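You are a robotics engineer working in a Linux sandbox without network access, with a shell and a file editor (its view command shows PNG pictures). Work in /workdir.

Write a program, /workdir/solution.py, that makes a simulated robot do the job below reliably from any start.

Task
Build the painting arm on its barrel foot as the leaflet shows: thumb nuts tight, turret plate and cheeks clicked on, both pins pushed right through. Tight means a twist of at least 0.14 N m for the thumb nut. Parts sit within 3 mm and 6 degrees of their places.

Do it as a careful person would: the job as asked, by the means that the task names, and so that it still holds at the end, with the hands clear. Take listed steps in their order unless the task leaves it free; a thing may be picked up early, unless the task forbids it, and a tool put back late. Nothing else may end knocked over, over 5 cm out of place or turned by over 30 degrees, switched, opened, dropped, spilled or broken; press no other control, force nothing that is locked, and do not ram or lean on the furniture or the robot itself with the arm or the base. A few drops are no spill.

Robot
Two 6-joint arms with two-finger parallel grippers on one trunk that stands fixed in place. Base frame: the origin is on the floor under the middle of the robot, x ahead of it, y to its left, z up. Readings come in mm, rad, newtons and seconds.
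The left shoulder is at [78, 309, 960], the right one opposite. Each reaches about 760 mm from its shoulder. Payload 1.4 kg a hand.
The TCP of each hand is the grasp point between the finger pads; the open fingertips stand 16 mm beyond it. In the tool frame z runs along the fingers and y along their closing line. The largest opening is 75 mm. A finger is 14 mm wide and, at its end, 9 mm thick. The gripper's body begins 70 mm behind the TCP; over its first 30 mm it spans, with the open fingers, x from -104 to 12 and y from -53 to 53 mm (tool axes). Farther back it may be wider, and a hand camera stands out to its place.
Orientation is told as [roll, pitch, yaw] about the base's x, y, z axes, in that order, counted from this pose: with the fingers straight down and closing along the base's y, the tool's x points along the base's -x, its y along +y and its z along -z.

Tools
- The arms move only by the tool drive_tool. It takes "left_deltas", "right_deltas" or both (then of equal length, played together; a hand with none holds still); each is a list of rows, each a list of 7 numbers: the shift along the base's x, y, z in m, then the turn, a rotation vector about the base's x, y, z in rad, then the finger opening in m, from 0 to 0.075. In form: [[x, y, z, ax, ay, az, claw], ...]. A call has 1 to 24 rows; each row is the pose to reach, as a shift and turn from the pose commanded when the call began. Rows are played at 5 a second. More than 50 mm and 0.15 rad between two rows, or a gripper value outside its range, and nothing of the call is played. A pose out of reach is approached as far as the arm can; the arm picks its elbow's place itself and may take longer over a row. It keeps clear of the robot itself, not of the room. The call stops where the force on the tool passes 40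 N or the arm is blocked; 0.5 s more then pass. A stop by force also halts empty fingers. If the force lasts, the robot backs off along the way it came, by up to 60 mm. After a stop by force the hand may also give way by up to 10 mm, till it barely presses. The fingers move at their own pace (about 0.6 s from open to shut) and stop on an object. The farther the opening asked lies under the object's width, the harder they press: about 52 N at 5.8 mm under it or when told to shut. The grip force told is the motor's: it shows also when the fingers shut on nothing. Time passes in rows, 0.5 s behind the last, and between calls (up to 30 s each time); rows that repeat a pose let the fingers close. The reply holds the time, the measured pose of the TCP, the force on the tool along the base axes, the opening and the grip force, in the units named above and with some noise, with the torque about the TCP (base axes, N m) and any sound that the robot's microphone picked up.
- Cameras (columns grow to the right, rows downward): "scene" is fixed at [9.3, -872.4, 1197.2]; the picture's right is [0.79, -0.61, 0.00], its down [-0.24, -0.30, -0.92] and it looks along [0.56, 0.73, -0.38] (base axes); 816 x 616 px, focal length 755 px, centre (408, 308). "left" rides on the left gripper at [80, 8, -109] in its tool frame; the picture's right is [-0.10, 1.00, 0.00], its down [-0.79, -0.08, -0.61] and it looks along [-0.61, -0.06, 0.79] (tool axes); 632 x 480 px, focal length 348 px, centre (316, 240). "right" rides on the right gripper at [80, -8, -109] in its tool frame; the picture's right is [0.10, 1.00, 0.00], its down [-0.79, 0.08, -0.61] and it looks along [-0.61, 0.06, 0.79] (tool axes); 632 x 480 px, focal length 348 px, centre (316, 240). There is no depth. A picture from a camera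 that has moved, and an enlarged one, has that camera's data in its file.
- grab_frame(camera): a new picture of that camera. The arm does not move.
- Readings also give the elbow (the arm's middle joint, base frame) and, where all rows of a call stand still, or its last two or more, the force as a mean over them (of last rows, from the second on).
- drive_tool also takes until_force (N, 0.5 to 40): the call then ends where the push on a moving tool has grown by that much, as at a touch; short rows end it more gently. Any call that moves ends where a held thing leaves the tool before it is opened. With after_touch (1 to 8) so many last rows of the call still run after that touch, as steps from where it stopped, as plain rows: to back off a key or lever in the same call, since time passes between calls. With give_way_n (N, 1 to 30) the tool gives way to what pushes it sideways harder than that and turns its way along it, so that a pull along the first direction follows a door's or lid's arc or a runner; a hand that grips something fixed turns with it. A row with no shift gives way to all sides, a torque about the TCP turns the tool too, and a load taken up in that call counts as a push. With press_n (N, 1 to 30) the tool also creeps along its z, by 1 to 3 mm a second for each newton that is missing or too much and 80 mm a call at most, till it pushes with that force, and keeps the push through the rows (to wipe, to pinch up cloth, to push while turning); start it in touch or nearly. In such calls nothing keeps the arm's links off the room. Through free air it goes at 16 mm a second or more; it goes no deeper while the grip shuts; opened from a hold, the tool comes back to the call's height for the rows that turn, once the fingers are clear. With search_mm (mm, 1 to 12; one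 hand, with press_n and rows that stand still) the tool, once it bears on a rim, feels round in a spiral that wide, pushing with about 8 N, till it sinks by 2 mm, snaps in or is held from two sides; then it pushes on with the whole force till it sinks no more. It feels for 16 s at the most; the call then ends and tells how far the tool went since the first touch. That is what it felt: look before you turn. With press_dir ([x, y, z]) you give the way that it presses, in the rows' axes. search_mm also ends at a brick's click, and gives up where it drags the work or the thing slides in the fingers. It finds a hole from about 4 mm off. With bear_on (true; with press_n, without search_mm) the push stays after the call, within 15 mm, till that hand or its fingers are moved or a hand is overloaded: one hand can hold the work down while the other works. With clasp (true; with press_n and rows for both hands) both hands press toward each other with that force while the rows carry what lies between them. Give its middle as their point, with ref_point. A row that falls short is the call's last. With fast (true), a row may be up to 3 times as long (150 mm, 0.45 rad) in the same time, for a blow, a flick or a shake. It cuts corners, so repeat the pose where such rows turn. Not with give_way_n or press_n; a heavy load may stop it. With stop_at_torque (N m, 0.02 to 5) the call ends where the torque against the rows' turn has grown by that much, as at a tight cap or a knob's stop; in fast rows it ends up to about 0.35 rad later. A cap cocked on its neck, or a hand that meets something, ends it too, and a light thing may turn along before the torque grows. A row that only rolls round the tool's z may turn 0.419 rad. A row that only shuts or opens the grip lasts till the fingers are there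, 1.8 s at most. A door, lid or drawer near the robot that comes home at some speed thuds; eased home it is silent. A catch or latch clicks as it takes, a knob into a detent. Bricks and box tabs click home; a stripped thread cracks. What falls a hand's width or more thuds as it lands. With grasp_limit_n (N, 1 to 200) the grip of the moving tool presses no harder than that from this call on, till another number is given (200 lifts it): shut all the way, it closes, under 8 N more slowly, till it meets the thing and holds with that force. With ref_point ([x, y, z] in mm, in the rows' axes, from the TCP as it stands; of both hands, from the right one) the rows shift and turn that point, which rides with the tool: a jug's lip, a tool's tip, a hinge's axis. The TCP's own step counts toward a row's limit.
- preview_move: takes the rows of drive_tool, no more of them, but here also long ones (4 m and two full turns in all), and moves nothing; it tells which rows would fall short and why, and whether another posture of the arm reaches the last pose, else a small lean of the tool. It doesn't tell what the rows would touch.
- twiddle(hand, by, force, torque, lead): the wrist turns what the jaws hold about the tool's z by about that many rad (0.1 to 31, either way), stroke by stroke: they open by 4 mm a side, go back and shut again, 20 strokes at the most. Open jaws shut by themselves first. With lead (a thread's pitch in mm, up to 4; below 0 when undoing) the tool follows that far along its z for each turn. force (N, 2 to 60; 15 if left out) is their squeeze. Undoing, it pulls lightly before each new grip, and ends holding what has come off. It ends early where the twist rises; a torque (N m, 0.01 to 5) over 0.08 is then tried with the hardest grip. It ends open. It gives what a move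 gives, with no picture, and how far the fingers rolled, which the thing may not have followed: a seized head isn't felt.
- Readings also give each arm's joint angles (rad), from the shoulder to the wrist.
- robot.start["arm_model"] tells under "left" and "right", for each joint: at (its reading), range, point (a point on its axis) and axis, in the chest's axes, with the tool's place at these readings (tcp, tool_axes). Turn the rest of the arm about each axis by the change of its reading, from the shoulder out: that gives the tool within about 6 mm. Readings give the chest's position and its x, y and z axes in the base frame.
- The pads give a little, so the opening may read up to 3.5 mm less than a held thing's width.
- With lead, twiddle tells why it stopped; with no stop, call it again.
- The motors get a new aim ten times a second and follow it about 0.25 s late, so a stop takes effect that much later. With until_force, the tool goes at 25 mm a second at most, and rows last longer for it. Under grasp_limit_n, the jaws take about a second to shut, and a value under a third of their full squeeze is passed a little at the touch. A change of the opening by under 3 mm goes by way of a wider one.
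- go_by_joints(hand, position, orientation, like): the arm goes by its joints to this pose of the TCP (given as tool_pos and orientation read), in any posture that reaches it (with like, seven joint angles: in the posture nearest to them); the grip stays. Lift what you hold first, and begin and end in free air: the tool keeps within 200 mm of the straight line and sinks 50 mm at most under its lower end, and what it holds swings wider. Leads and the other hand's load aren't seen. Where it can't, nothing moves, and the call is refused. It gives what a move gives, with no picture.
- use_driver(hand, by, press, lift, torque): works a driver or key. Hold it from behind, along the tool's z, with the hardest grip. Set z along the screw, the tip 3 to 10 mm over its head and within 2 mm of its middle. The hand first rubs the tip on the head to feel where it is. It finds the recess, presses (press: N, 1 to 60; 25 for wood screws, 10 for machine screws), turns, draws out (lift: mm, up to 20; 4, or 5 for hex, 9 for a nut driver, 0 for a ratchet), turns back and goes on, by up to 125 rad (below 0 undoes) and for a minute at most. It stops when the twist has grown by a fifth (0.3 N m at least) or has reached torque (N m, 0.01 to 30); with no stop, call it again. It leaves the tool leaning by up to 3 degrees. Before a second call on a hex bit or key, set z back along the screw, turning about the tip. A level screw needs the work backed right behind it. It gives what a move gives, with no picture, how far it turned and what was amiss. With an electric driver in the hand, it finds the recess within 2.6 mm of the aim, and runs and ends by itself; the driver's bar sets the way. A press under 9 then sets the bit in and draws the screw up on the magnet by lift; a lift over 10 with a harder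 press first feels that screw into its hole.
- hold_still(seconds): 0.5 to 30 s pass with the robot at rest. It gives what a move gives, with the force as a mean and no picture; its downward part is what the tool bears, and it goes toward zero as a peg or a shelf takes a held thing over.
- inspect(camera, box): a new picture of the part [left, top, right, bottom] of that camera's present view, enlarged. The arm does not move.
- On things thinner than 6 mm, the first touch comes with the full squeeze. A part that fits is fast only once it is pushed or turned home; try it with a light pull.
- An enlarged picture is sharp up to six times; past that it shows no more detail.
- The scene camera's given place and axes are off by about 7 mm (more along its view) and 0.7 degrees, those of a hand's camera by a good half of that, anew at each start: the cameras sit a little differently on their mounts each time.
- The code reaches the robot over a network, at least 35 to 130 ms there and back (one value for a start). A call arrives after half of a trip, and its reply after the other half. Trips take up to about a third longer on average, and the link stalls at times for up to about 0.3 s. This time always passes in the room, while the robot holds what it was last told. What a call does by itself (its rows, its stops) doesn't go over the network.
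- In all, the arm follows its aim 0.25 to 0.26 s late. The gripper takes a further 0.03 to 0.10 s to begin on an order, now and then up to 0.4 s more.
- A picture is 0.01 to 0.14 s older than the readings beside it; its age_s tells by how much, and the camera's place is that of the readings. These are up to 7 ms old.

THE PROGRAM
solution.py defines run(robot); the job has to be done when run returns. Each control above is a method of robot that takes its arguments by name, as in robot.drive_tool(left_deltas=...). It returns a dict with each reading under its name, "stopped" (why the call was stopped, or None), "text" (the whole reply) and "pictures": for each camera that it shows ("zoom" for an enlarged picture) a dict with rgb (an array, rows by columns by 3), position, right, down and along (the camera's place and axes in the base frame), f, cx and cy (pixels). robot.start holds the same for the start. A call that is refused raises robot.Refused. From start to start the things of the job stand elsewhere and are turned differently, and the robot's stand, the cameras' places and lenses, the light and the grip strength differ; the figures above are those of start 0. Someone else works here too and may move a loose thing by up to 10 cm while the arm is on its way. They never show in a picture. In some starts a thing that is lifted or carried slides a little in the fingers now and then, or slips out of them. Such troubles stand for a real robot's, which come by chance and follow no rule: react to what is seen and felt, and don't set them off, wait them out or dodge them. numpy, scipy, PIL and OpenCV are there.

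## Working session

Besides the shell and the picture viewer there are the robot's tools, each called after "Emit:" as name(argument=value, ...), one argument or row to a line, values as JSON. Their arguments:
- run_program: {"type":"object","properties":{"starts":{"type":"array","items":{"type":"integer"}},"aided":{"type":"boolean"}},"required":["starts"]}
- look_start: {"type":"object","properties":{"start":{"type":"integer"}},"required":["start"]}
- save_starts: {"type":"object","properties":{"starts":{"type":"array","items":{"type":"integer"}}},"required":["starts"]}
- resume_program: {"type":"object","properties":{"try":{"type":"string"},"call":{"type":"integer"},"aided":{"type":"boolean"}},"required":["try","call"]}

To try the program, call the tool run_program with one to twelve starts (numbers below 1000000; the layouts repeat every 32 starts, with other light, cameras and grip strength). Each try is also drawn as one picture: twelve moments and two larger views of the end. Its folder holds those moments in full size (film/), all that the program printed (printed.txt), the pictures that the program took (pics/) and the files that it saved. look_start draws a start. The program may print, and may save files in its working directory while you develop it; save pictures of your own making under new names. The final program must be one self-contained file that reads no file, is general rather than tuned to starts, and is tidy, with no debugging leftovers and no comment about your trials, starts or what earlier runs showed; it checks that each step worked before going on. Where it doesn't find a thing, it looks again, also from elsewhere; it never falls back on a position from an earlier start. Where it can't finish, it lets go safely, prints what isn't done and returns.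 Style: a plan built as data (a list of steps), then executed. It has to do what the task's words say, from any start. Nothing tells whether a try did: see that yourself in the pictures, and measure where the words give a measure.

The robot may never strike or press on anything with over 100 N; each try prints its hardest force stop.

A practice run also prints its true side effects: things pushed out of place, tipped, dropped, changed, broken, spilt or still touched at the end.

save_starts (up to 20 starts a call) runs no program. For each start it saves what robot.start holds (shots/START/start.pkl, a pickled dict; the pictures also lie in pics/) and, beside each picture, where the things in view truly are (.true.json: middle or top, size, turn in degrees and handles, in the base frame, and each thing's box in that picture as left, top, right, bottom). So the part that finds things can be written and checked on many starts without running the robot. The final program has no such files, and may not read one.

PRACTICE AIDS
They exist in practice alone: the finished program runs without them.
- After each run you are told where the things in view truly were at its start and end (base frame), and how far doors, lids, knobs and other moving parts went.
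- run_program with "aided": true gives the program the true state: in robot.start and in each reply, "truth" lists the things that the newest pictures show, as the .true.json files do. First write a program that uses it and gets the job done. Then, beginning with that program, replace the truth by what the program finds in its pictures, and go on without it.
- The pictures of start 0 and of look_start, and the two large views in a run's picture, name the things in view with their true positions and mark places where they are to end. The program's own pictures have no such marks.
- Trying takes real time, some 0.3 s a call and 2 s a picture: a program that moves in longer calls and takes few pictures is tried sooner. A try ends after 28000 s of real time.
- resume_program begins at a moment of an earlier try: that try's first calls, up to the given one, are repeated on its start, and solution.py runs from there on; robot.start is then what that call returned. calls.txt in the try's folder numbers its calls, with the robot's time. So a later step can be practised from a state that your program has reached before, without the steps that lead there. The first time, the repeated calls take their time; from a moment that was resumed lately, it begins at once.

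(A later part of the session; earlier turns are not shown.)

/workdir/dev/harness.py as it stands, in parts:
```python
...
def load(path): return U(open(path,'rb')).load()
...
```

```bash
cd /workdir; cat src/50_grasp.py src/55_plan.py src/60_bench.py
```

```text
# ---------------------------------------------------------------- choosing grasps

PUT_DOWN_COST = 3.0


class Grasps:
    """The ways to hold a kind of part: tool poses in its frame, by [variant, family]."""

    def __init__(self, kind):
        found, points = [], kind.shape.cover(2.5)
        for (point, axis, width, cost), side, turn, (depth, extra) in itertools.product(
                kind.grips, (1, -1), np.arange(0, 360, 10) * DEG, ((7, 0), (11, 0.15), (13.5, 0.5))):
            z = rot(axis * turn) @ (EX if axis[2] else EZ)
            T = pose(point - depth * z, np.column_stack([np.cross(side * axis, z), side * axis, z]))
            x, y, z = put(inv(T), points).T
            under_finger = (x < 8.5) & (z < 17.5) & (x > np.minimum(-8.5, 1.2 * (z - 22)))
            if not ((under_finger & (np.abs(y) > width / 2 + 0.8)) | (z < np.where(x < 16, -52, -95))).any():
                found.append((T, width, cost + extra))
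        tools, self.widths, self.costs = (np.array(column) for column in zip(*found))
        self.tools = np.array(kind.variants)[:, None] @ tools


grasps_of = functools.cache(Grasps)


@dataclass
class Transfer:
    """One pick and place. The part is first taken to be turned by 'relabel', which leaves it looking the same."""
    arm: Arm
    relabel: np.ndarray
    grasp: np.ndarray
    width: float
    rest: np.ndarray | None
    cost: float


class Planner:
    """Finds how to bring a part to its goal, by way of put-downs on the mat where one grasp won't do."""

    def __init__(self, room, arms, kind):
        self.room, self.arms, self.kind, self.grasps = room, arms, kind, grasps_of(kind)

    def holds(self, T, way=-EZ, stroke=20.0, among=True, rough=False):
        """The cost of each [arm, variant, family] hold on the part at T, where it comes in along the way."""
        tools = T @ self.grasps.tools
        costs = np.full((len(self.arms), *tools.shape[:2]), np.inf)
        for arm, out, allowed in zip(self.arms, costs, np.broadcast_to(among, costs.shape)):
            index = np.nonzero(allowed & (tools[..., 2, 2] < 0.1))
            at, widths = tools[index], self.grasps.widths[index[1]]
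            q = arm.rough_joints(np.array([at, shifted(at, -(stroke + 12) * way), backed(at, 35)]))
            spare = np.minimum(leeway(q), q[..., 2] - 0.35).min(0)
            wrist = put(inv(arm.chest), at[:, :3, 3] - 170 * at[:, :3, 2])
            ok = (spare > 0.08) & (arm.side * wrist[:, 1] < 170)
            checks = [(at, 8, True)] + ([] if rough else [(at, 8, False), (at, 0, False), (backed(at, 20), 8, False),
                                                          (shifted(at, -stroke * way), 0, False)])
            for poses, extra, hull_only in checks:
                ok[ok] = self.room.takes_hand(poses[ok], widths[ok] + extra, TIGHT, hull_only)
            cramped = np.ones(len(at))
            cramped[ok] = ~self.room.takes_hand(at[ok], widths[ok] + 14, ROOMY, rough)
            lean = np.arccos((at[:, :3, 2] @ way).clip(-1, 1))
            out[index] = np.where(ok, lean + 0.5 * cramped + 4 * (0.3 - spare).clip(0) + 0.1 * np.abs(q[0, :, 5]), np.inf)
        return costs

    def spots(self):
        """Some open places on the mat, each with its distance from the nearest thing."""
        cell = MAP_CELLS[1]
        bare = np.abs(self.room.heights(1) - MARGINS[1]) < 0.1
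        space, found = cv2.distanceTransform(bare.astype(np.uint8), cv2.DIST_L2, 5) * cell, []
        for _ in range(5):
            i, j = np.unravel_index(space.argmax(), space.shape)
            found.append((np.r_[MAP_LOW + vec(i, j) * cell, 0], space[i, j]))
            cv2.circle(space, (int(j), int(i)), int(90 / cell), 0, -1)
        return found

    def stopovers(self):
        """Poses in which the part can be put down: (pose, holds' costs, cost of lying so)."""
        found, spots, flat = [], self.spots(), Room([])
        for rest, lean in self.kind.rests:
            tools = shifted(rest @ self.grasps.tools, TABLE * EZ)
            among = flat.takes_hand(tools.reshape(-1, 4, 4), np.tile(self.grasps.widths + 8, len(tools)), TIGHT, True)
            radius = norm(put(rest, self.kind.shape.hull)[:, :2], axis=1).max()
            for (spot, space), yaw in itertools.product(spots, np.arange(0, 359 / self.kind.symmetry(rest), 30) * DEG):
                if space > radius + 4:
                    T = pose(spot, rz(yaw)) @ rest
                    costs = self.holds(T, among=among.reshape(tools.shape[:2]), rough=True)
                    found.append((T, costs.min(1), PUT_DOWN_COST + 0.15 / lean + 10 / (space - radius)))
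        return found

    def transfers(self, start, lift, goal, way, stroke):
        """The first moves of the plans that lead from the start to the goal, best first."""
        picks = self.holds(start, stroke=lift) + self.grasps.costs
        places = self.holds(goal, way, stroke)
        options = self.best(picks, places, None, 0.0)
        if not options or options[0].cost > PUT_DOWN_COST + 1.5:
            stopovers, to_go, values = self.stopovers(), places.min(1), []
            for _ in range(3):
                values = [cost + (holds + self.grasps.costs + to_go).min() for _, holds, cost in stopovers]
                to_go = np.min([to_go] + [s[1] + value for s, value in zip(stopovers, values)], 0)
            totals = [(picks.min(1) + s[1]).min() + value for s, value in zip(stopovers, values)]
            for k in np.argsort(totals)[:min(8, np.isfinite(totals).sum())]:
                options += self.best(picks, self.holds(stopovers[k][0]), stopovers[k][0], values[k])[:4]
        return sorted(options, key=lambda option: option.cost)

    def best(self, picks, places, rest, to_go):
        """The cheapest pairs of a pick and a place with the same hold."""
        variants, options = self.kind.variants, []
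        totals = picks.min(1) + places.min(1)
        for a, family in zip(*np.unravel_index(np.argsort(totals, None)[:40], totals.shape)):
            pairs = picks[a, :, family, None] + places[a, :, family] + 0.4 * (1 - np.eye(len(variants)))
            i, j = np.unravel_index(pairs.argmin(), pairs.shape)
            if np.isfinite(pairs[i, j]):
                options.append(Transfer(self.arms[a], variants[i] @ inv(variants[j]), self.grasps.tools[j, family],
                                        self.grasps.widths[family], rest, pairs[i, j] + to_go))
        return sorted(options, key=lambda option: option.cost)


# ---------------------------------------------------------------- the plan

@dataclass
class Step:
    """One part to fit. Its place is given in the frame of the earlier step's part that takes it."""
    name: str
    kind: Kind
    on: str
    place: tuple
    stroke: float
    home: tuple | None = None
    lift: float = 20.0
    way: np.ndarray = field(default_factory=lambda: -EZ)
    nose: tuple = (0, 0, 0)
    slack: float = 0.0
    force: float = 5.0
    finish: str = "seat"


PLAN = [
    Step("battery", BATTERY, "barrel", (0, -33.6, 18), 28),
    Step("base servo", SERVO, "barrel", (0, 0, 18), 28, nose=(0, 10, 0)),
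    Step("far spacer", SPACER, "barrel", (42, 0, 46), 30),
    Step("near spacer", SPACER, "barrel", (-42, 0, 46), 30),
    Step("bridge plate", BRIDGE, "barrel", (0, 0, 58), 20, home=(-35, 125, 8)),
    Step("far thumb nut", NUT, "barrel", (42, 0, 63), 13, finish="screw"),
    Step("near thumb nut", NUT, "barrel", (-42, 0, 63), 13, finish="screw"),
    Step("bearing ring", RING, "base servo", (0, 0, 45), 15, home=(-30, 205, 8), slack=4),
    Step("turret plate", TURRET, "base servo", (0, 0, 51), 9, home=(70, 180, 8), force=15, finish="click"),
    Step("far cheek", CHEEK, "turret plate", (15.1, 24.5, 0), 10, home=(70, 280, 1), force=15, finish="click"),
    Step("near cheek", CHEEK, "turret plate", (-15.1, 24.5, 0), 10, home=(-5, 280, 1), force=15, finish="click"),
    Step("upper link", LINK, "turret plate", (0, 24.5, 3.8), 50, home=(80, -320, 0), lift=30),
    Step("shoulder pin", SHOULDER_PIN, "upper link", (-18.1, 0, 38.2), 44, home=(-130, -130, 15), way=EX,
         nose=(44, 0, 0), force=8),
    Step("forearm", FOREARM, "upper link", (0, 0, 100.2), 31, nose=(0, 0, -14)),
    Step("elbow pin", ELBOW_PIN, "upper link", (-11.9, 0, 100.2), 32, home=(-130, -190, 15), way=EX,
         nose=(32, 0, 0), force=6),
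    Step("wrist block", BLOCK, "forearm", (0, -83.9, 2.1), 19.5, force=3),
    Step("wrist servo", WRIST_SERVO, "wrist block", (0, 18, 5.8), 16, slack=2, force=3),
    Step("brush", BRUSH, "wrist block", (0, -18, 21.8), 68, home=(-80, -310, 70), lift=75, nose=(0, 0, -68), force=3),
]


# ---------------------------------------------------------------- the bench: what is known, looks and moves

SIGHT = vec(-np.sin(20 * DEG), 0, np.cos(20 * DEG))
PARKED = vec(-0.45, -0.15, 1.3, 1.2, np.pi / 2, 0)
FIXED = [(MAT, pose()), (BARREL, pose())]


class Trouble(Exception):
    """Something did not go as planned."""


@dataclass(eq=False)
class Part:
    kind: Kind
    T: np.ndarray
    cov: np.ndarray
    in_hand: np.ndarray | None = None
    step: Step | None = None

    @property
    def shape(self):
        return self.kind.shape

    @property
    def centre(self):
        return put(self.T, self.shape.centre)


class Bench:
    def __init__(self, robot):
        self.robot, self.arms, self.parts, self.casts = robot, [], [], {}
        self.scene = self.furniture = None

    def call(self, tool, **arguments):
        reply = getattr(self.robot, tool)(**arguments)
        for arm in self.arms:
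            if arm.hand + "_joint angles" in reply:
                arm.take(reply)
        self.follow_loads()
        return reply

    def follow_loads(self):
        for arm in self.arms:
            if arm.load:
                arm.load.T = arm.tool() @ arm.load.in_hand

    def bodies(self, but=None):
        return [*FIXED, (STANDS, pose()), *[(p.shape, p.T) for p in self.parts if p is not but]]

    def room(self, but=None):
        return Room(self.bodies(but) + self.furniture)

    # ---- moves

    def drive(self, arm, path, opening=None, **options):
        """Drives through the joint readings, a row each, and returns the last reply."""
        arm.opening = arm.opening if opening is None else min(opening, WIDEST)
        poses = [limb_poses(arm.side, q)[3] for q in (arm.q, *path)]
        while True:
            moves = itertools.takewhile(lambda m: norm(m[3:]) < 2.4, (gap(poses[0], T) for T in poses[1:25]))
            rows = [[*(m[:3] / 1000).tolist(), *m[3:].tolist(), float(arm.opening) / 1000] for m in moves]
            reply = self.call("drive_tool", **{arm.hand + "_deltas": rows}, **options)
            poses = poses[len(rows):]
            if reply["stopped"] or len(poses) < 2:
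                return reply

    def straight(self, arm, goal, step=15.0, **options):
        """Moves the tool along a straight line."""
        start = arm.tool()
        move, count = gap(start, goal), int(pieces(start, goal, step)) + 1
        path = np.array([arm.joints(nudged(start, move * k / count)) for k in range(1, count + 1)])
        if not leeway(path).min() > 0.02:
            raise Trouble("a straight move would leave the arm's reach")
        return self.drive(arm, path if "until_force" in options else [*path, path[-1]], **options)

    def settle(self, arm, goal, within=0.8, tries=4, step=15.0):
        """Moves straight to the goal and corrects what the soft joints leave."""
        for _ in range(tries):
            if pieces(arm.tool(), goal, within) < 1:
                break
            if self.straight(arm, goal, step)["stopped"]:
                raise Trouble("the arm was stopped")

    def travel(self, arm, goal, opening=None):
        """Moves the tool to the goal over the things on the table."""
        q = arm.joints(goal)
        openings = {arm.width, arm.width if opening is None else min(opening, WIDEST)}
        route = self.room(arm.load).route(arm, q, openings) if leeway(q) > 0.03 else None
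        if route is None:
            raise Trouble("there is no free way for the arm")
        for via in route:
            path = joint_line(arm, arm.q, via, 26 if arm.load else 36)[1:]
            if via is route[-1] or norm(via - arm.q) > 0.03 and norm(via - q) > 1e-6:
                if self.drive(arm, [*path, path[-1]], opening)["stopped"]:
                    raise Trouble("the arm was stopped on its way")

    def park(self, arm):
        goal = arm.tool(PARKED)
        if norm(gap(arm.tool(), goal)[:3]) > 60:
            self.travel(arm, goal)

    def viewpoint(self, arm, focus, distance, roll=0.0):
        """A tool pose from which the hand's camera looks down on the focus past the fingers."""
        x, y, _ = put(inv(arm.chest), focus) - (60, -300 * arm.side, 0)
        room = self.room(arm.load)
        for share, pitch in itertools.product((1, 0.5, 0), sorted(np.arange(-40, 51, 10) * DEG, key=abs)):
            R = rz(np.arctan2(y, x)) @ ry(-pitch) @ rz(share * roll) @ DOWN
            T = pose(focus - R @ (distance * SIGHT + arm.mount[:3, 3]), R)
            q = arm.joints(T)
            if leeway(q) > 0.12 and 0.55 < q[2] < 2.0 and room.takes_path(arm, np.array([q]), WIDE, [WIDEST]):
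                return T
        raise Trouble("there is no place to look from")

    # ---- looks

    def picture(self, camera, box=None):
        reply = self.call("inspect", camera=camera, box=box) if box else self.call("grab_frame", camera=camera)
        return reply["pictures"]["zoom" if box else camera]

    def blockers(self, camera):
        return [body for arm in self.arms for body in arm.bodies()[:3 if arm.hand == camera else None]]

    def view(self, picture, camera, T, cov):
        view = View(picture, T, self.blockers(camera))
        view.cov, view.cast = cov, self.casts.get(camera)
        return view

    def enlarged(self, camera, wide, focus, size):
        """A closer view of that many mm around the focus."""
        half = np.clip(wide.f * size / wide.depth(focus) / wide.size[1], 1 / 6, 1) * wide.size / 2
        middle = wide.pixel(focus).clip(half, wide.size - half)
        return self.view(self.picture(camera, [*(middle - half).tolist(), *(middle + half).tolist()]),
                         camera, wide.T, wide.cov)

    def scene_view(self, focus=None, size=0):
        if focus is None:
            return self.view(self.picture("scene"), "scene", self.scene.T, self.scene.cov)
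        return self.enlarged("scene", self.scene, focus, size)

    def look(self, arm, *closer):
        """The hand camera's views, wide and of each (focus, size). The arm learns from them where it is."""
        picture = self.picture(arm.hand)
        if pieces(picture_pose(picture), arm.read @ arm.told_mount, 0.5) > 1:
            self.call("hold_still", seconds=0.5)
            picture = self.picture(arm.hand)
        expected, cov = arm.camera()
        wide, bodies = self.view(picture, arm.hand, expected, cov), self.bodies()
        prior = 3 * cov + spread(0.5, 0.1)
        lost = np.trace(wide.doubt_at(wide.on_level(wide.middle * (1, 0.5)))[:2, :2]) > 25
        if lost and square_to_grid(wide):
            step_to_grid(wide)
            fit_camera([wide], spread(1.5, 0.4), bodies)
            (best, shift), (second, _) = cell_scores(wide, FIXED, 2)[:2]
            wide.T, prior, lost = shifted(wide.T, shift), spread(1.5, 0.4), best < 1.25 * second
        fit = fit_camera([wide], prior, bodies, FIXED)
        log("look", arm.hand, lost, fit.score, fit.support, gap(expected, wide.T), np.trace(cov[:3, :3]) ** 0.5)  # DEV
        if lost or fit.score < 0.25 or fit.support < 12:
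            wide.T = expected
            return [wide, *(self.enlarged(arm.hand, wide, *c) for c in closer)]
        wide.cov = 2 * fit.cov + spread(0.1, 0.03)
        self.casts.setdefault(arm.hand, wide.cast)
        arm.learn(wide.T, wide.cov)
        self.follow_loads()
        wide.blockers = self.blockers(arm.hand)
        return [wide, *(self.enlarged(arm.hand, wide, *c) for c in closer)]

    # ---- the first survey

    def survey(self):
        """Finds the mat, places the cameras and the arms on it, and returns views of all that lies about."""
        start = self.robot.start
        picture = start["pictures"]["scene"]
        T = find_mat(picture)
        if T is None:
            picture = self.picture("scene")
            T = find_mat(picture)
        if T is None:
            raise Trouble("the mat is not to be seen")
        told = picture_pose(picture)
        origin = np.r_[(told @ inv(T) + shifted(told, -T[:3, 3]))[:2, 3] / 2, MAT_HEIGHT]
        chest = pose(start["chest position"] - origin)
        self.furniture = [(TRUNK, chest), (CLOTH, pose()), (LEAFLET, pose((190, 0, 0)))]
        for hand in SIDES:
            self.arms.append(arm := Arm(hand, chest, None))
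            arm.take(start)
            arm.told_mount = inv(arm.read) @ picture_pose(start["pictures"][hand])
            arm.mount = true_mount([View(start["pictures"][hand], arm.told_mount)], arm.told_mount)
        self.parts = [Part(s.kind, pose(s.home), spread((0.5, 0.5, 0.3), (0.3, 0.3, 1))) for s in PLAN if s.home]
        for arm in self.arms:
            self.park(arm)
        self.scene = self.view(self.picture("scene"), "scene", T, spread(0.3, 0.02))
        views = [self.scene] + [self.scene_view(vec(x, y, 0), 260) for x in (-110, 90) for y in (-310, -40, 240)]
        views.append(self.scene_view(30 * EZ, 170))
        fit_camera(views, spread(1.5, 0.15), self.bodies(), FIXED, 4)
        self.casts["scene"] = self.scene.cast
        for arm in self.arms:
            for x, y, roll in ((-20, 130, 0), (-120, 130, 1.2), (-130, 330, 0), (-30, 300, -1.2), (110, 330, 0), (110, 100, 0)):
                self.travel(arm, self.viewpoint(arm, vec(x, -20 - y * arm.side, 0), 330, roll * arm.side), WIDEST)
                views += self.look(arm)
            self.park(arm)
        return views

    def find(self, kinds, views):
        """Looks in the views for a loose part of each of the kinds; returns the kinds that it didn't find."""
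        spots, missing = blobs(views, self.bodies() + [(CLOTH, pose())], {kind.colour for kind in kinds}), []
        for kind in kinds:
            best = None
            for spot in spots[kind.colour]:
                taken = any(p.shape.distance(put(inv(p.T), [spot]))[0] < 4 for p in self.parts)
                if not taken and not (best and best.score > 0.36):
                    fit = recognise(kind, spot, views, self.bodies())
                    log("find", kind.colour, spot, fit and (fit.score, fit.support, fit.T))  # DEV
                    best = fit if fit and (not best or fit.score > best.score) else best
            if best and best.score > 0.27:
                self.parts.append(Part(kind, best.T, 4 * best.cov + lying_doubt(0.5, 1, best.tipped)))
            else:
                missing.append(kind)
        return missing
```

```bash
cd /workdir; cat dev/lib.py dev/harness.py dev/mock.py dev/t_plan.py dev/t_find.py dev/truth.py solution.py; ls runs view | head -80
```

```text
import glob,os,pickle,sys,time,json
for _f in sorted(glob.glob('/workdir/src/[0-9]*.py')): exec(compile(open(_f).read(),_f,'exec'))
np.set_printoptions(precision=2,suppress=True,linewidth=170)
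def sheet(ims,cols):
    h=max(i.shape[0] for i in ims);w=max(i.shape[1] for i in ims);rows=(len(ims)+cols-1)//cols
    o=np.zeros((rows*h,cols*w,3),np.uint8)
    for k,i in enumerate(ims): o[k//cols*h:k//cols*h+i.shape[0],k%cols*w:k%cols*w+i.shape[1]]=i
    return o
def save(ims,c,name='a',scale=1):
    o=sheet(ims,c)
    if scale!=1: o=cv2.resize(o,None,fx=scale,fy=scale,interpolation=cv2.INTER_AREA)
    cv2.imwrite(f'/workdir/view/{name}.png',np.ascontiguousarray(o[...,::-1]))
def gam(i,g=.65): return (255*(i/255.)**g).astype(np.uint8)
def draw(v,bodies,text='',im=None,col=((255,0,0),(0,255,0),(0,255,255),(255,0,255),(255,255,0))):
    im=gam(v.rgb) if im is None else im
    for k,(s,T) in enumerate(bodies):
        P=v.outline(s,T,[b for j,b in enumerate(bodies) if j!=k],900)[0]
        for u in v.pixel(P): cv2.circle(im,(int((u[0]-.5)*16),int((u[1]-.5)*16)),10,col[k%len(col)],-1,cv2.LINE_AA,4)
    if text: cv2.putText(im,text,(3,18),0,.6,(0,0,0),3);cv2.putText(im,text,(3,18),0,.6,(255,255,0),1)
    return im
def ortho(v,T,w,h,s,step=5):
    W,H=int(w*s),int(h*s);u,vv=np.meshgrid((np.arange(W)-W/2)/s,(H/2-np.arange(H))/s)
    im=gam(sample(v.rgb,v.pixel(put(T,np.stack([u,vv,0*u],-1)))),.6);o=im.copy()
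    for x in np.arange(-400,400,step):
        c=(255,0,0) if x%(2*step)==0 else (0,160,255)
        a=int(round(W/2+x*s));cv2.line(o,(a,0),(a,H),c);a=int(round(H/2-x*s));cv2.line(o,(0,a),(W,a),c)
    im=cv2.addWeighted(im,.75,o,.25,0)
    for x in np.arange(-400,400,2*step):
        cv2.putText(im,f'{x:g}',(int(W/2+x*s)-8,12),0,.4,(255,0,0));cv2.putText(im,f'{x:g}',(0,int(H/2-x*s)+4),0,.4,(255,0,0))
    return im
"""Dev harness: logging robot, checkpoints, offline replay."""
import os
os.environ.setdefault('OMP_NUM_THREADS','1');os.environ.setdefault('OPENBLAS_NUM_THREADS','1')
import lib,pickle,time,io,json,traceback,glob
from lib import *
cv2.setNumThreads(1)
STATE=dict(n=0,t=0,f=None,t0=time.process_time(),ov=0,dir='.')
def fmt(x):
    if isinstance(x,(float,np.floating)): return '%.2f'%x
    if isinstance(x,np.ndarray) and x.shape==(6,): return '[%.1f %.1f %.1f|%.1f %.1f %.1f]'%(*x[:3],*(x[3:]/DEG))
    if isinstance(x,np.ndarray) and x.shape==(4,4): return fmt(gap(pose(),x))
    if isinstance(x,np.ndarray): return '['+' '.join('%.1f'%v for v in x.ravel())+']'
    if isinstance(x,(tuple,list)): return '('+' '.join(map(fmt,x))+')'
    return str(x)
def log(*a):
    if STATE['f'] is None: STATE['f']=open(STATE['dir']+'/log.txt','w')
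    STATE['f'].write('%d '%STATE['n']+' '.join(map(fmt,a))+'\n');STATE['f'].flush()
def show(tag,views,bodies):
    os.makedirs(STATE['dir']+'/ov',exist_ok=True)
    for k,v in enumerate(views):
        cv2.imwrite(STATE['dir']+'/ov/%04d_%s_%d.jpg'%(STATE['n'],tag.replace(' ','_'),k),draw(v,bodies,'%d %s'%(STATE['n'],tag))[...,::-1],[1,90])
lib.log=log;lib.show=show
NAMED={id(v):k for k,v in vars(lib).items() if isinstance(v,(Kind,Shape))}
NAMED.update({id(v.shape):k+'.shape' for k,v in vars(lib).items() if isinstance(v,Kind)})
NAMED.update({id(v):'PLAN[%d]'%k for k,v in enumerate(PLAN)});NAMED.update({id(v):'FINGERS[%d]'%k for k,v in FINGERS.items()})
NAMED.update({id(v):'LIMBS[%d]'%k for k,v in enumerate(LIMBS)})
def slim(d): return {k:v for k,v in d.items() if k not in('lifted','tint','mat','masks')}
def unslim(v,d): v.__dict__.update(d);v.masks={};v.lifted=cv2.GaussianBlur(LIFT[v.rgb],(0,0),0.7)
View.__getstate__=lambda s:slim(s.__dict__);View.__setstate__=unslim
class P(pickle.Pickler):
    def persistent_id(s,o): return 'None' if isinstance(o,(Logged,Replay)) else NAMED.get(id(o))
class U(pickle.Unpickler):
    def persistent_load(s,k): return eval(k,vars(lib))
def dump(o,path):
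    with open(path,'wb') as f: P(f).dump(o)
def load(path): return U(open(path,'rb')).load()
def strip(r):
    r=dict(r);r['pictures']={k:{a:b for a,b in p.items() if a!='rgb'} for k,p in r.get('pictures',{}).items()};return r
class Logged:
    def __init__(s,robot,n=0):
        s.robot=robot;s.start=robot.start;s.Refused=robot.Refused;s.f=open('replies.pkl','wb');STATE['n']=n;s.truth=robot.start.get('truth',[])
        pickle.dump((n,'start',{},strip(s.start)),s.f)
    def __getattr__(s,name):
        def f(**k):
            STATE['n']+=1
            try: r=getattr(s.robot,name)(**k)
            except s.Refused as e: log('REFUSED',name,e);raise
            pickle.dump((STATE['n'],name,k,strip(r)),s.f);s.f.flush();s.truth=r.get('truth',s.truth)
            if name not in('grab_frame','inspect'):
                extra=[l for l in r['text'].split('\n') if l.strip() and l.split(':')[0] not in r and 'picture' not in l[:12]]
                if extra or r['stopped']: log('  >',name,{a:b for a,b in k.items() if 'deltas' not in a},'STOP %s'%r['stopped'] if r['stopped'] else '',' / '.join(extra)[:420])
            return r
        return f
def replies(run):
    f=open(run+'/replies.pkl','rb');o=[]
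    while True:
        try: o.append(pickle.load(f))
        except EOFError: return o
def with_rgb(run,n,r):
    r=dict(r);r['pictures']={k:dict(p,rgb=cv2.imread(f'{run}/pics/{n:03d}_{k}.png')[...,::-1].copy()) for k,p in r['pictures'].items()};return r
class Replay:
    Refused=KeyError
    def __init__(s,run,n=0):
        s.run=run;s.R={x[0]:x for x in replies(run)};STATE['n']=n;STATE['dir']='/workdir/view'
        if n==0: s.start=with_rgb(run,0,s.R[0][3])
    def __getattr__(s,name):
        def f(**k):
            STATE['n']+=1;n,nm,_,r=s.R[STATE['n']]
            if nm!=name: raise SystemExit(f'replay diverged at {n}: {nm} vs {name}')
            return with_rgb(s.run,n,r)
        return f
from harness import *
class Mock:
    """Ideal kinematics, no physics, stale pictures."""
    Refused=KeyError
    def __init__(s,n):
        s.start=pickle.load(open(f'/workdir/shots/{n}/start.pkl','rb'));s.r={k:v for k,v in s.start.items() if k!='pictures'};s.calls=0
    def drive_tool(s,**k):
        for h,side in SIDES.items():
            rows=k.get(h+'_deltas')
            if not rows: continue
            T0=limb_poses(side,np.delete(s.r[h+'_joint angles'],2))[3];P=T0;assert len(rows)<=24
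            for x in rows:
                T=nudged(T0,np.r_[np.array(x[:3])*1e3,x[3:6]]);g=gap(P,T);assert norm(g[:3])<50 and norm(g[3:])<.15,g;P=T;q=joints_for(side,T);assert leeway(q)>0
            s.r[h+'_joint angles']=np.insert(q,2,0);s.r[h+'_width']=x[6]*1e3;s.calls+=1
        return dict(s.r,stopped=None,text='')
    def grab_frame(s,camera,**k): return dict(pictures={camera:s.start['pictures'][camera],'zoom':s.start['pictures'][camera]})
    inspect=grab_frame
if __name__=='__main__':
    STATE['dir']='/workdir/view'
    for n in sys.argv[1:]:
        m=Mock(n);b=Bench(m);t0=time.time()
        b.look=lambda arm:print(arm.hand,arm.q,arm.tool()[:3,3]) or []
        b.survey();print(m.calls,time.time()-t0)
from lib import *
from truth import truth
S=pickle.load(open('dev/scenes.pkl','rb'))
KN={'base servo':SERVO,'battery':BATTERY,'spacer':SPACER,'thumb nut':NUT,'forearm':FOREARM,'wrist block':BLOCK,'wrist servo':WRIST_SERVO}
def rough_pose(t,O,k=None):
    kind=KN[t['name']];R=rz((t['yaw']+90)*DEG)
    if t['tilt']>45: R=R@ry(np.pi/2)
    T=pose(vec(*t['centre'])-O,R)@pose(-kind.shape.centre);return T
for s in map(int,sys.argv[1:]):
    O=S[s][0];chest=pose(vec(0,0,960.2)-O);arms=[Arm(h,chest,pose()) for h in SIDES]
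    loose=[(KN[t['name']],rough_pose(t,O)) for t in truth(s) if t['name'] in KN]
    now={};
    for st in PLAN:
        if st.home: now[st.name]=pose(st.home)
        else:
            k=[i for i,l in enumerate(loose) if l[0] is st.kind];now[st.name]=loose.pop(k[0])[1] if k else pose((-60,-100,0))
    now['barrel']=pose();print('start',s,O)
    fixed=[(MAT,pose()),(STANDS,pose()),(BARREL,pose()),(CLOTH,pose()),(TRUNK,chest),(Shape([prism([(205,-12),(310,250),(450,250),(450,-12)],-500,300,1)],step=50),pose())]
    for st in PLAN:
        t0=time.time();goal=now[st.on]@pose(st.place);o=''
        room=Room(fixed+[(x.kind.shape,now[x.name]) for x in PLAN if x is not st]);P=Planner(room,arms,st.kind);T=now[st.name]
        for hop in range(4):
            op=P.transfers(T,st.lift,shifted(goal,-st.way*st.slack),st.way,st.stroke)
            if not op: o+=' NONE picks %s places %s'%tuple(np.isfinite(x).sum((1,2)) for x in(P.holds(T,stroke=st.lift),P.holds(shifted(goal,-st.way*st.slack),st.way,st.stroke)))+str(T[:3,3]);break
            m=op[0];a=T@m.relabel@m.grasp;b=(goal if m.rest is None else m.rest)@m.grasp
            o+=' | %s c%.1f w%.0f tilt %.0f>%.0f camaz %.0f'%(m.arm.hand[0],m.cost,m.width,angle(a[:3,2],-EZ)/DEG,angle(b[:3,2],-EZ)/DEG,np.arctan2(b[1,0],b[0,0])/DEG)
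            if m.rest is None: break
            T=m.rest;o+=' @%d,%d'%tuple(T[:2,3])
        if len(sys.argv)<4 or 'NONE' in o or '@' in o or m.cost>3: print('  %-14s %.1fs'%(st.name,time.time()-t0),o)
        now[st.name]=goal
from harness import *
from truth import truth
S=pickle.load(open('dev/scenes.pkl','rb'));KN={id(v):k for k,v in vars(lib).items() if isinstance(v,Kind)};STATE['dir']='view';ims=[]
for run in sys.argv[1:]:
    b,V=load(f'runs/{run}/survey.pkl');s=int(run.split('start')[1])%32;O=S[s][0];t0=time.time();b.parts=b.parts[:9]
    miss=b.find([SERVO,FOREARM,BATTERY,NUT,NUT,BLOCK,WRIST_SERVO,SPACER,SPACER],V[1:]);o=''
    TT=[(t['name'],vec(*t['centre'])-O) for t in truth(s)]
    for p in b.parts[9:]:
        n,c=min(TT,key=lambda t:norm(t[1]-p.centre));o+=' %s:%.0f%s'%(KN[id(p.kind)][:5],norm(c-p.centre),'' if p.T[2,2]>.99 else '(%d)'%(angle(p.T[:3,2],EZ)/DEG))
        v=clearest(V,b.bodies(p),p.centre)[0];u=v.pixel(p.centre);r=v.f*max(p.shape.radius*1.2,22)/v.depth(p.centre)
        w=View(dict(rgb=cv2.warpAffine(v.rgb,np.array([[100/r,0,99.5-(u[0]-.5)*100/r],[0,100/r,99.5-(u[1]-.5)*100/r]]),(200,200),flags=cv2.INTER_CUBIC),f=v.f*100/r,cx=100+(v.middle[0]-u[0])*100/r,cy=100+(v.middle[1]-u[1])*100/r),v.T)
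        ims.append(draw(w,[(p.shape,p.T)],col=((0,255,0),)))
    ims+=[ims[0]*0]*len(miss);print(run,'%.0fs'%(time.time()-t0),o,'MISSING' if miss else '',[KN[id(k)] for k in miss])
    dump(b,f'dev/found_{s}.pkl')
save(ims,9)
import json,numpy as np
def truth(s):
    seen={}
    for c in ('scene','left','right'):
        for t in json.load(open(f'/workdir/shots/{s}/pics/000_{c}.true.json'))['things']:
            seen[(t['name'],tuple(t['centre']))]=t
    return [seen[k] for k in sorted(seen)]
import sys
sys.path.insert(0,'/workdir/dev')
from harness import *
def run(robot):
    r=Logged(robot);b=Bench(r)
    try:
        views=b.survey();dump((b,views),'survey.pkl');log('cpu',time.process_time())
        for a in b.arms: log(a.hand,a.errors[:6]/DEG*np.ones((1,1)),a.errors[12:15],gap(a.told_mount,a.mount))
        rows=[[0,0,-.05,0,0,0,.07],[-.2,.2,-.1,0,0,0,.07],[.9,0,0,0,0,0,.07]]
        x=r.preview_move(right_deltas=rows);log(x['text'],list(x));x=r.preview_move(right_deltas=rows[:1]);log(x['text'],x['stopped'])
    except Exception: log(traceback.format_exc());print(traceback.format_exc()[-300:])
runs:
002_start1
003_start0
004_start0
005_start11
005_start5
006_start11
006_start15
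007_start0
007_start6
008_start0
008_start9
009_start0
009_start3

view:
a.png
b.png
leaf.png
leaf_r.png
log.txt
```

View /workdir/view/leaf_r.png

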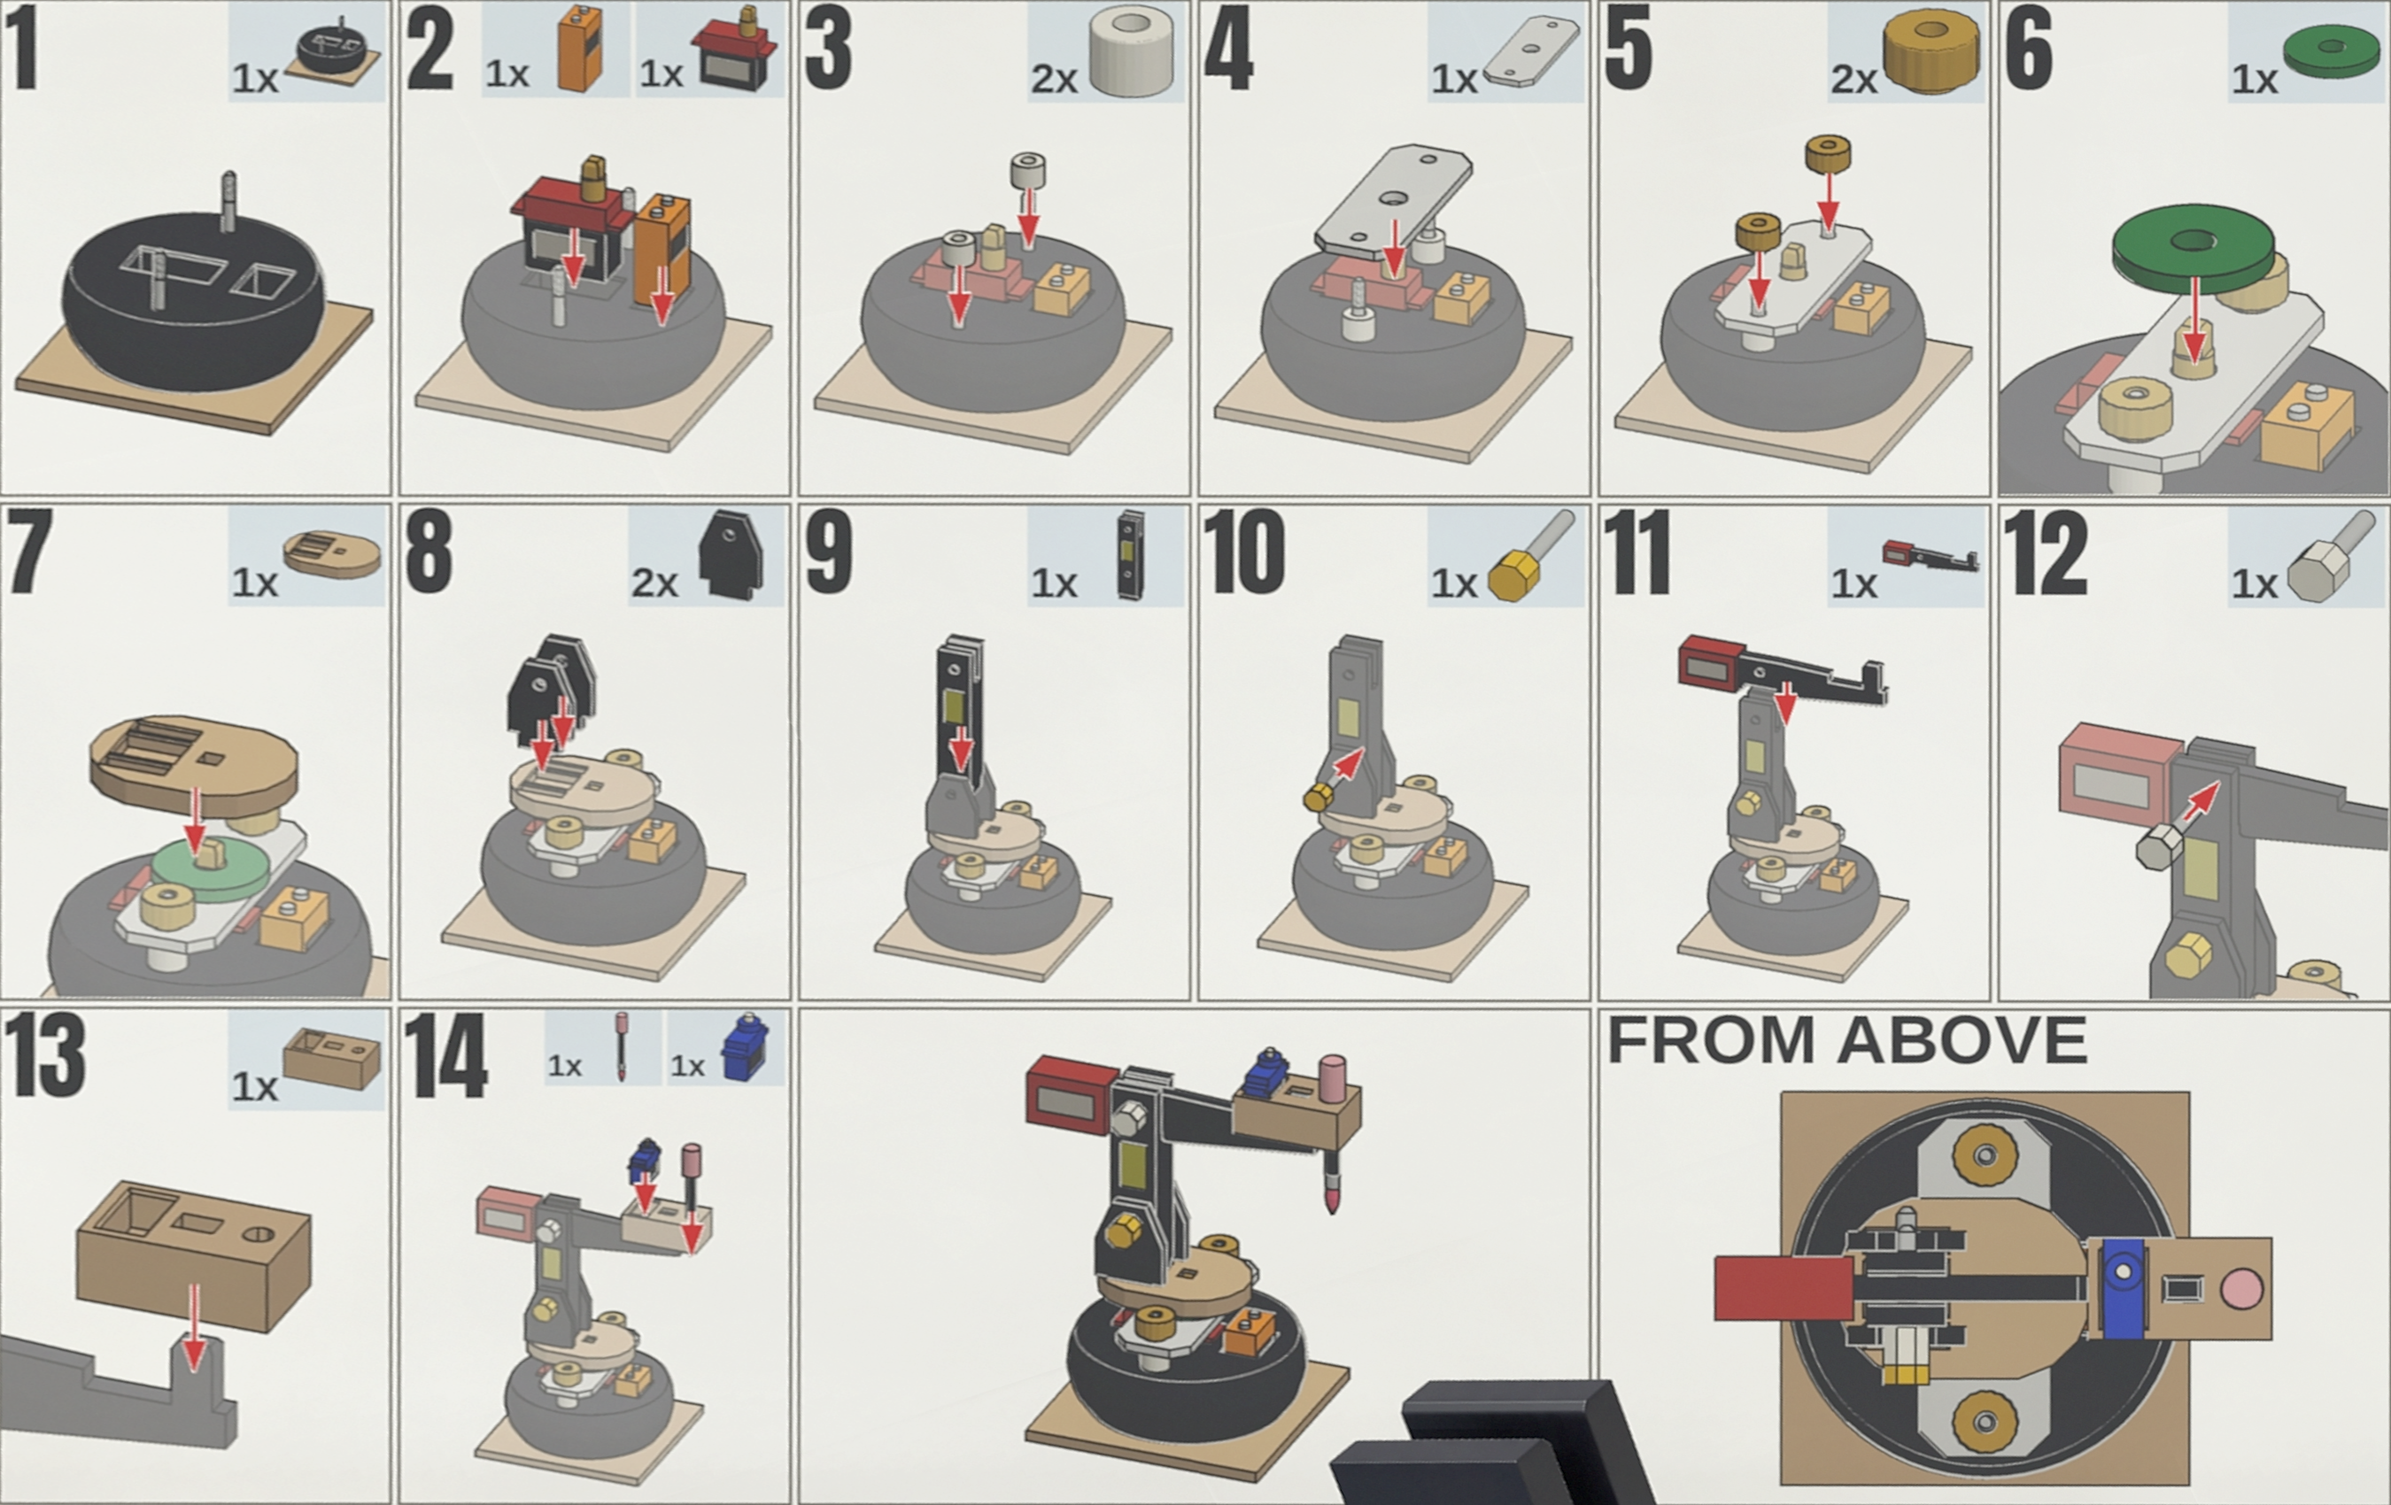

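View /workdir/start0/pics/000_scene.png

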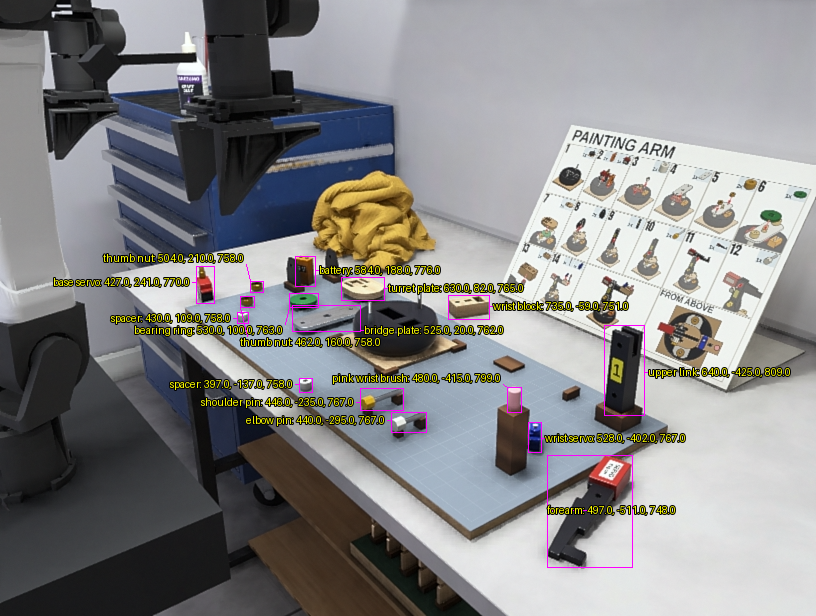

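```bash
cd /workdir; python -c "
import json
d=json.load(open('shots/1/pics/000_scene.true.json'))
print([k for k in d])
for t in d['things']: print({k:v for k,v in t.items() if k not in ('box',)})
" | cut -c1-260
```

```text
['time_s', 'things']
{'name': 'base servo', 'centre': [286.0, 227.0, 782.0], 'size': [54.0, 20.0, 60.0], 'yaw': 26.0, 'tilt': 0, 'foot_top_z': [752.0, 812.0]}
{'name': 'battery', 'centre': [339.0, 6.0, 776.0], 'size': [17.0, 26.0, 48.0], 'yaw': 22.0, 'tilt': 0, 'foot_top_z': [752.0, 800.0]}
{'name': 'spacer', 'centre': [612.0, 184.0, 746.0], 'size': [15.0, 15.0, 12.0], 'yaw': 121.0, 'tilt': 0, 'foot_top_z': [740.0, 752.0]}
{'name': 'spacer', 'centre': [258.0, 64.0, 746.0], 'size': [15.0, 15.0, 12.0], 'yaw': -40.0, 'tilt': 0, 'foot_top_z': [740.0, 752.0]}
{'name': 'bridge plate', 'centre': [425.0, 170.0, 762.0], 'size': [40.0, 106.0, 5.0], 'yaw': -90.0, 'tilt': 0, 'foot_top_z': [760.0, 765.0]}
{'name': 'bearing ring', 'centre': [430.0, 250.0, 763.0], 'size': [44.0, 44.0, 6.0], 'yaw': -90.0, 'tilt': 0, 'foot_top_z': [760.0, 766.0]}
{'name': 'upper link', 'centre': [540.0, -275.0, 809.0], 'size': [24.0, 24.0, 114.0], 'yaw': -90.0, 'tilt': 0, 'foot_top_z': [752.0, 866.0]}
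{'name': 'forearm', 'centre': [609.0, -69.0, 754.0], 'size': [152.0, 20.0, 39.0], 'yaw': 154.0, 'tilt': 90, 'foot_top_z': [740.0, 769.0]}
{'name': 'shoulder pin', 'centre': [346.0, -85.0, 767.0], 'size': [14.0, 56.0, 14.0], 'yaw': -90.0, 'tilt': 0, 'foot_top_z': [760.0, 774.0]}
{'name': 'elbow pin', 'centre': [340.0, -145.0, 767.0], 'size': [14.0, 44.0, 14.0], 'yaw': -90.0, 'tilt': 0, 'foot_top_z': [760.0, 774.0]}
{'name': 'wrist block', 'centre': [618.0, 105.0, 751.0], 'size': [56.0, 32.0, 22.0], 'yaw': -133.0, 'tilt': 0, 'foot_top_z': [740.0, 762.0]}
{'name': 'wrist servo', 'centre': [381.0, -183.0, 767.0], 'size': [12.0, 32.0, 30.0], 'yaw': -42.0, 'tilt': 0, 'foot_top_z': [752.0, 782.0]}
{'name': 'pink wrist brush', 'centre': [380.0, -265.0, 799.0], 'size': [13.0, 13.0, 90.0], 'yaw': -90.0, 'tilt': 0, 'foot_top_z': [754.0, 844.0]}
{'name': 'thumb nut', 'centre': [365.0, 250.0, 758.0], 'size': [20.0, 20.0, 13.0], 'yaw': 142.0, 'tilt': 0, 'foot_top_z': [752.0, 765.0]}
{'name': 'thumb nut', 'centre': [426.0, 427.0, 746.0], 'size': [20.0, 20.0, 13.0], 'yaw': 127.0, 'tilt': 0, 'foot_top_z': [740.0, 753.0]}
{'name': 'turret plate', 'centre': [530.0, 232.0, 765.0], 'size': [78.0, 57.0, 10.0], 'yaw': -90.0, 'tilt': 0, 'foot_top_z': [760.0, 770.0]}
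```

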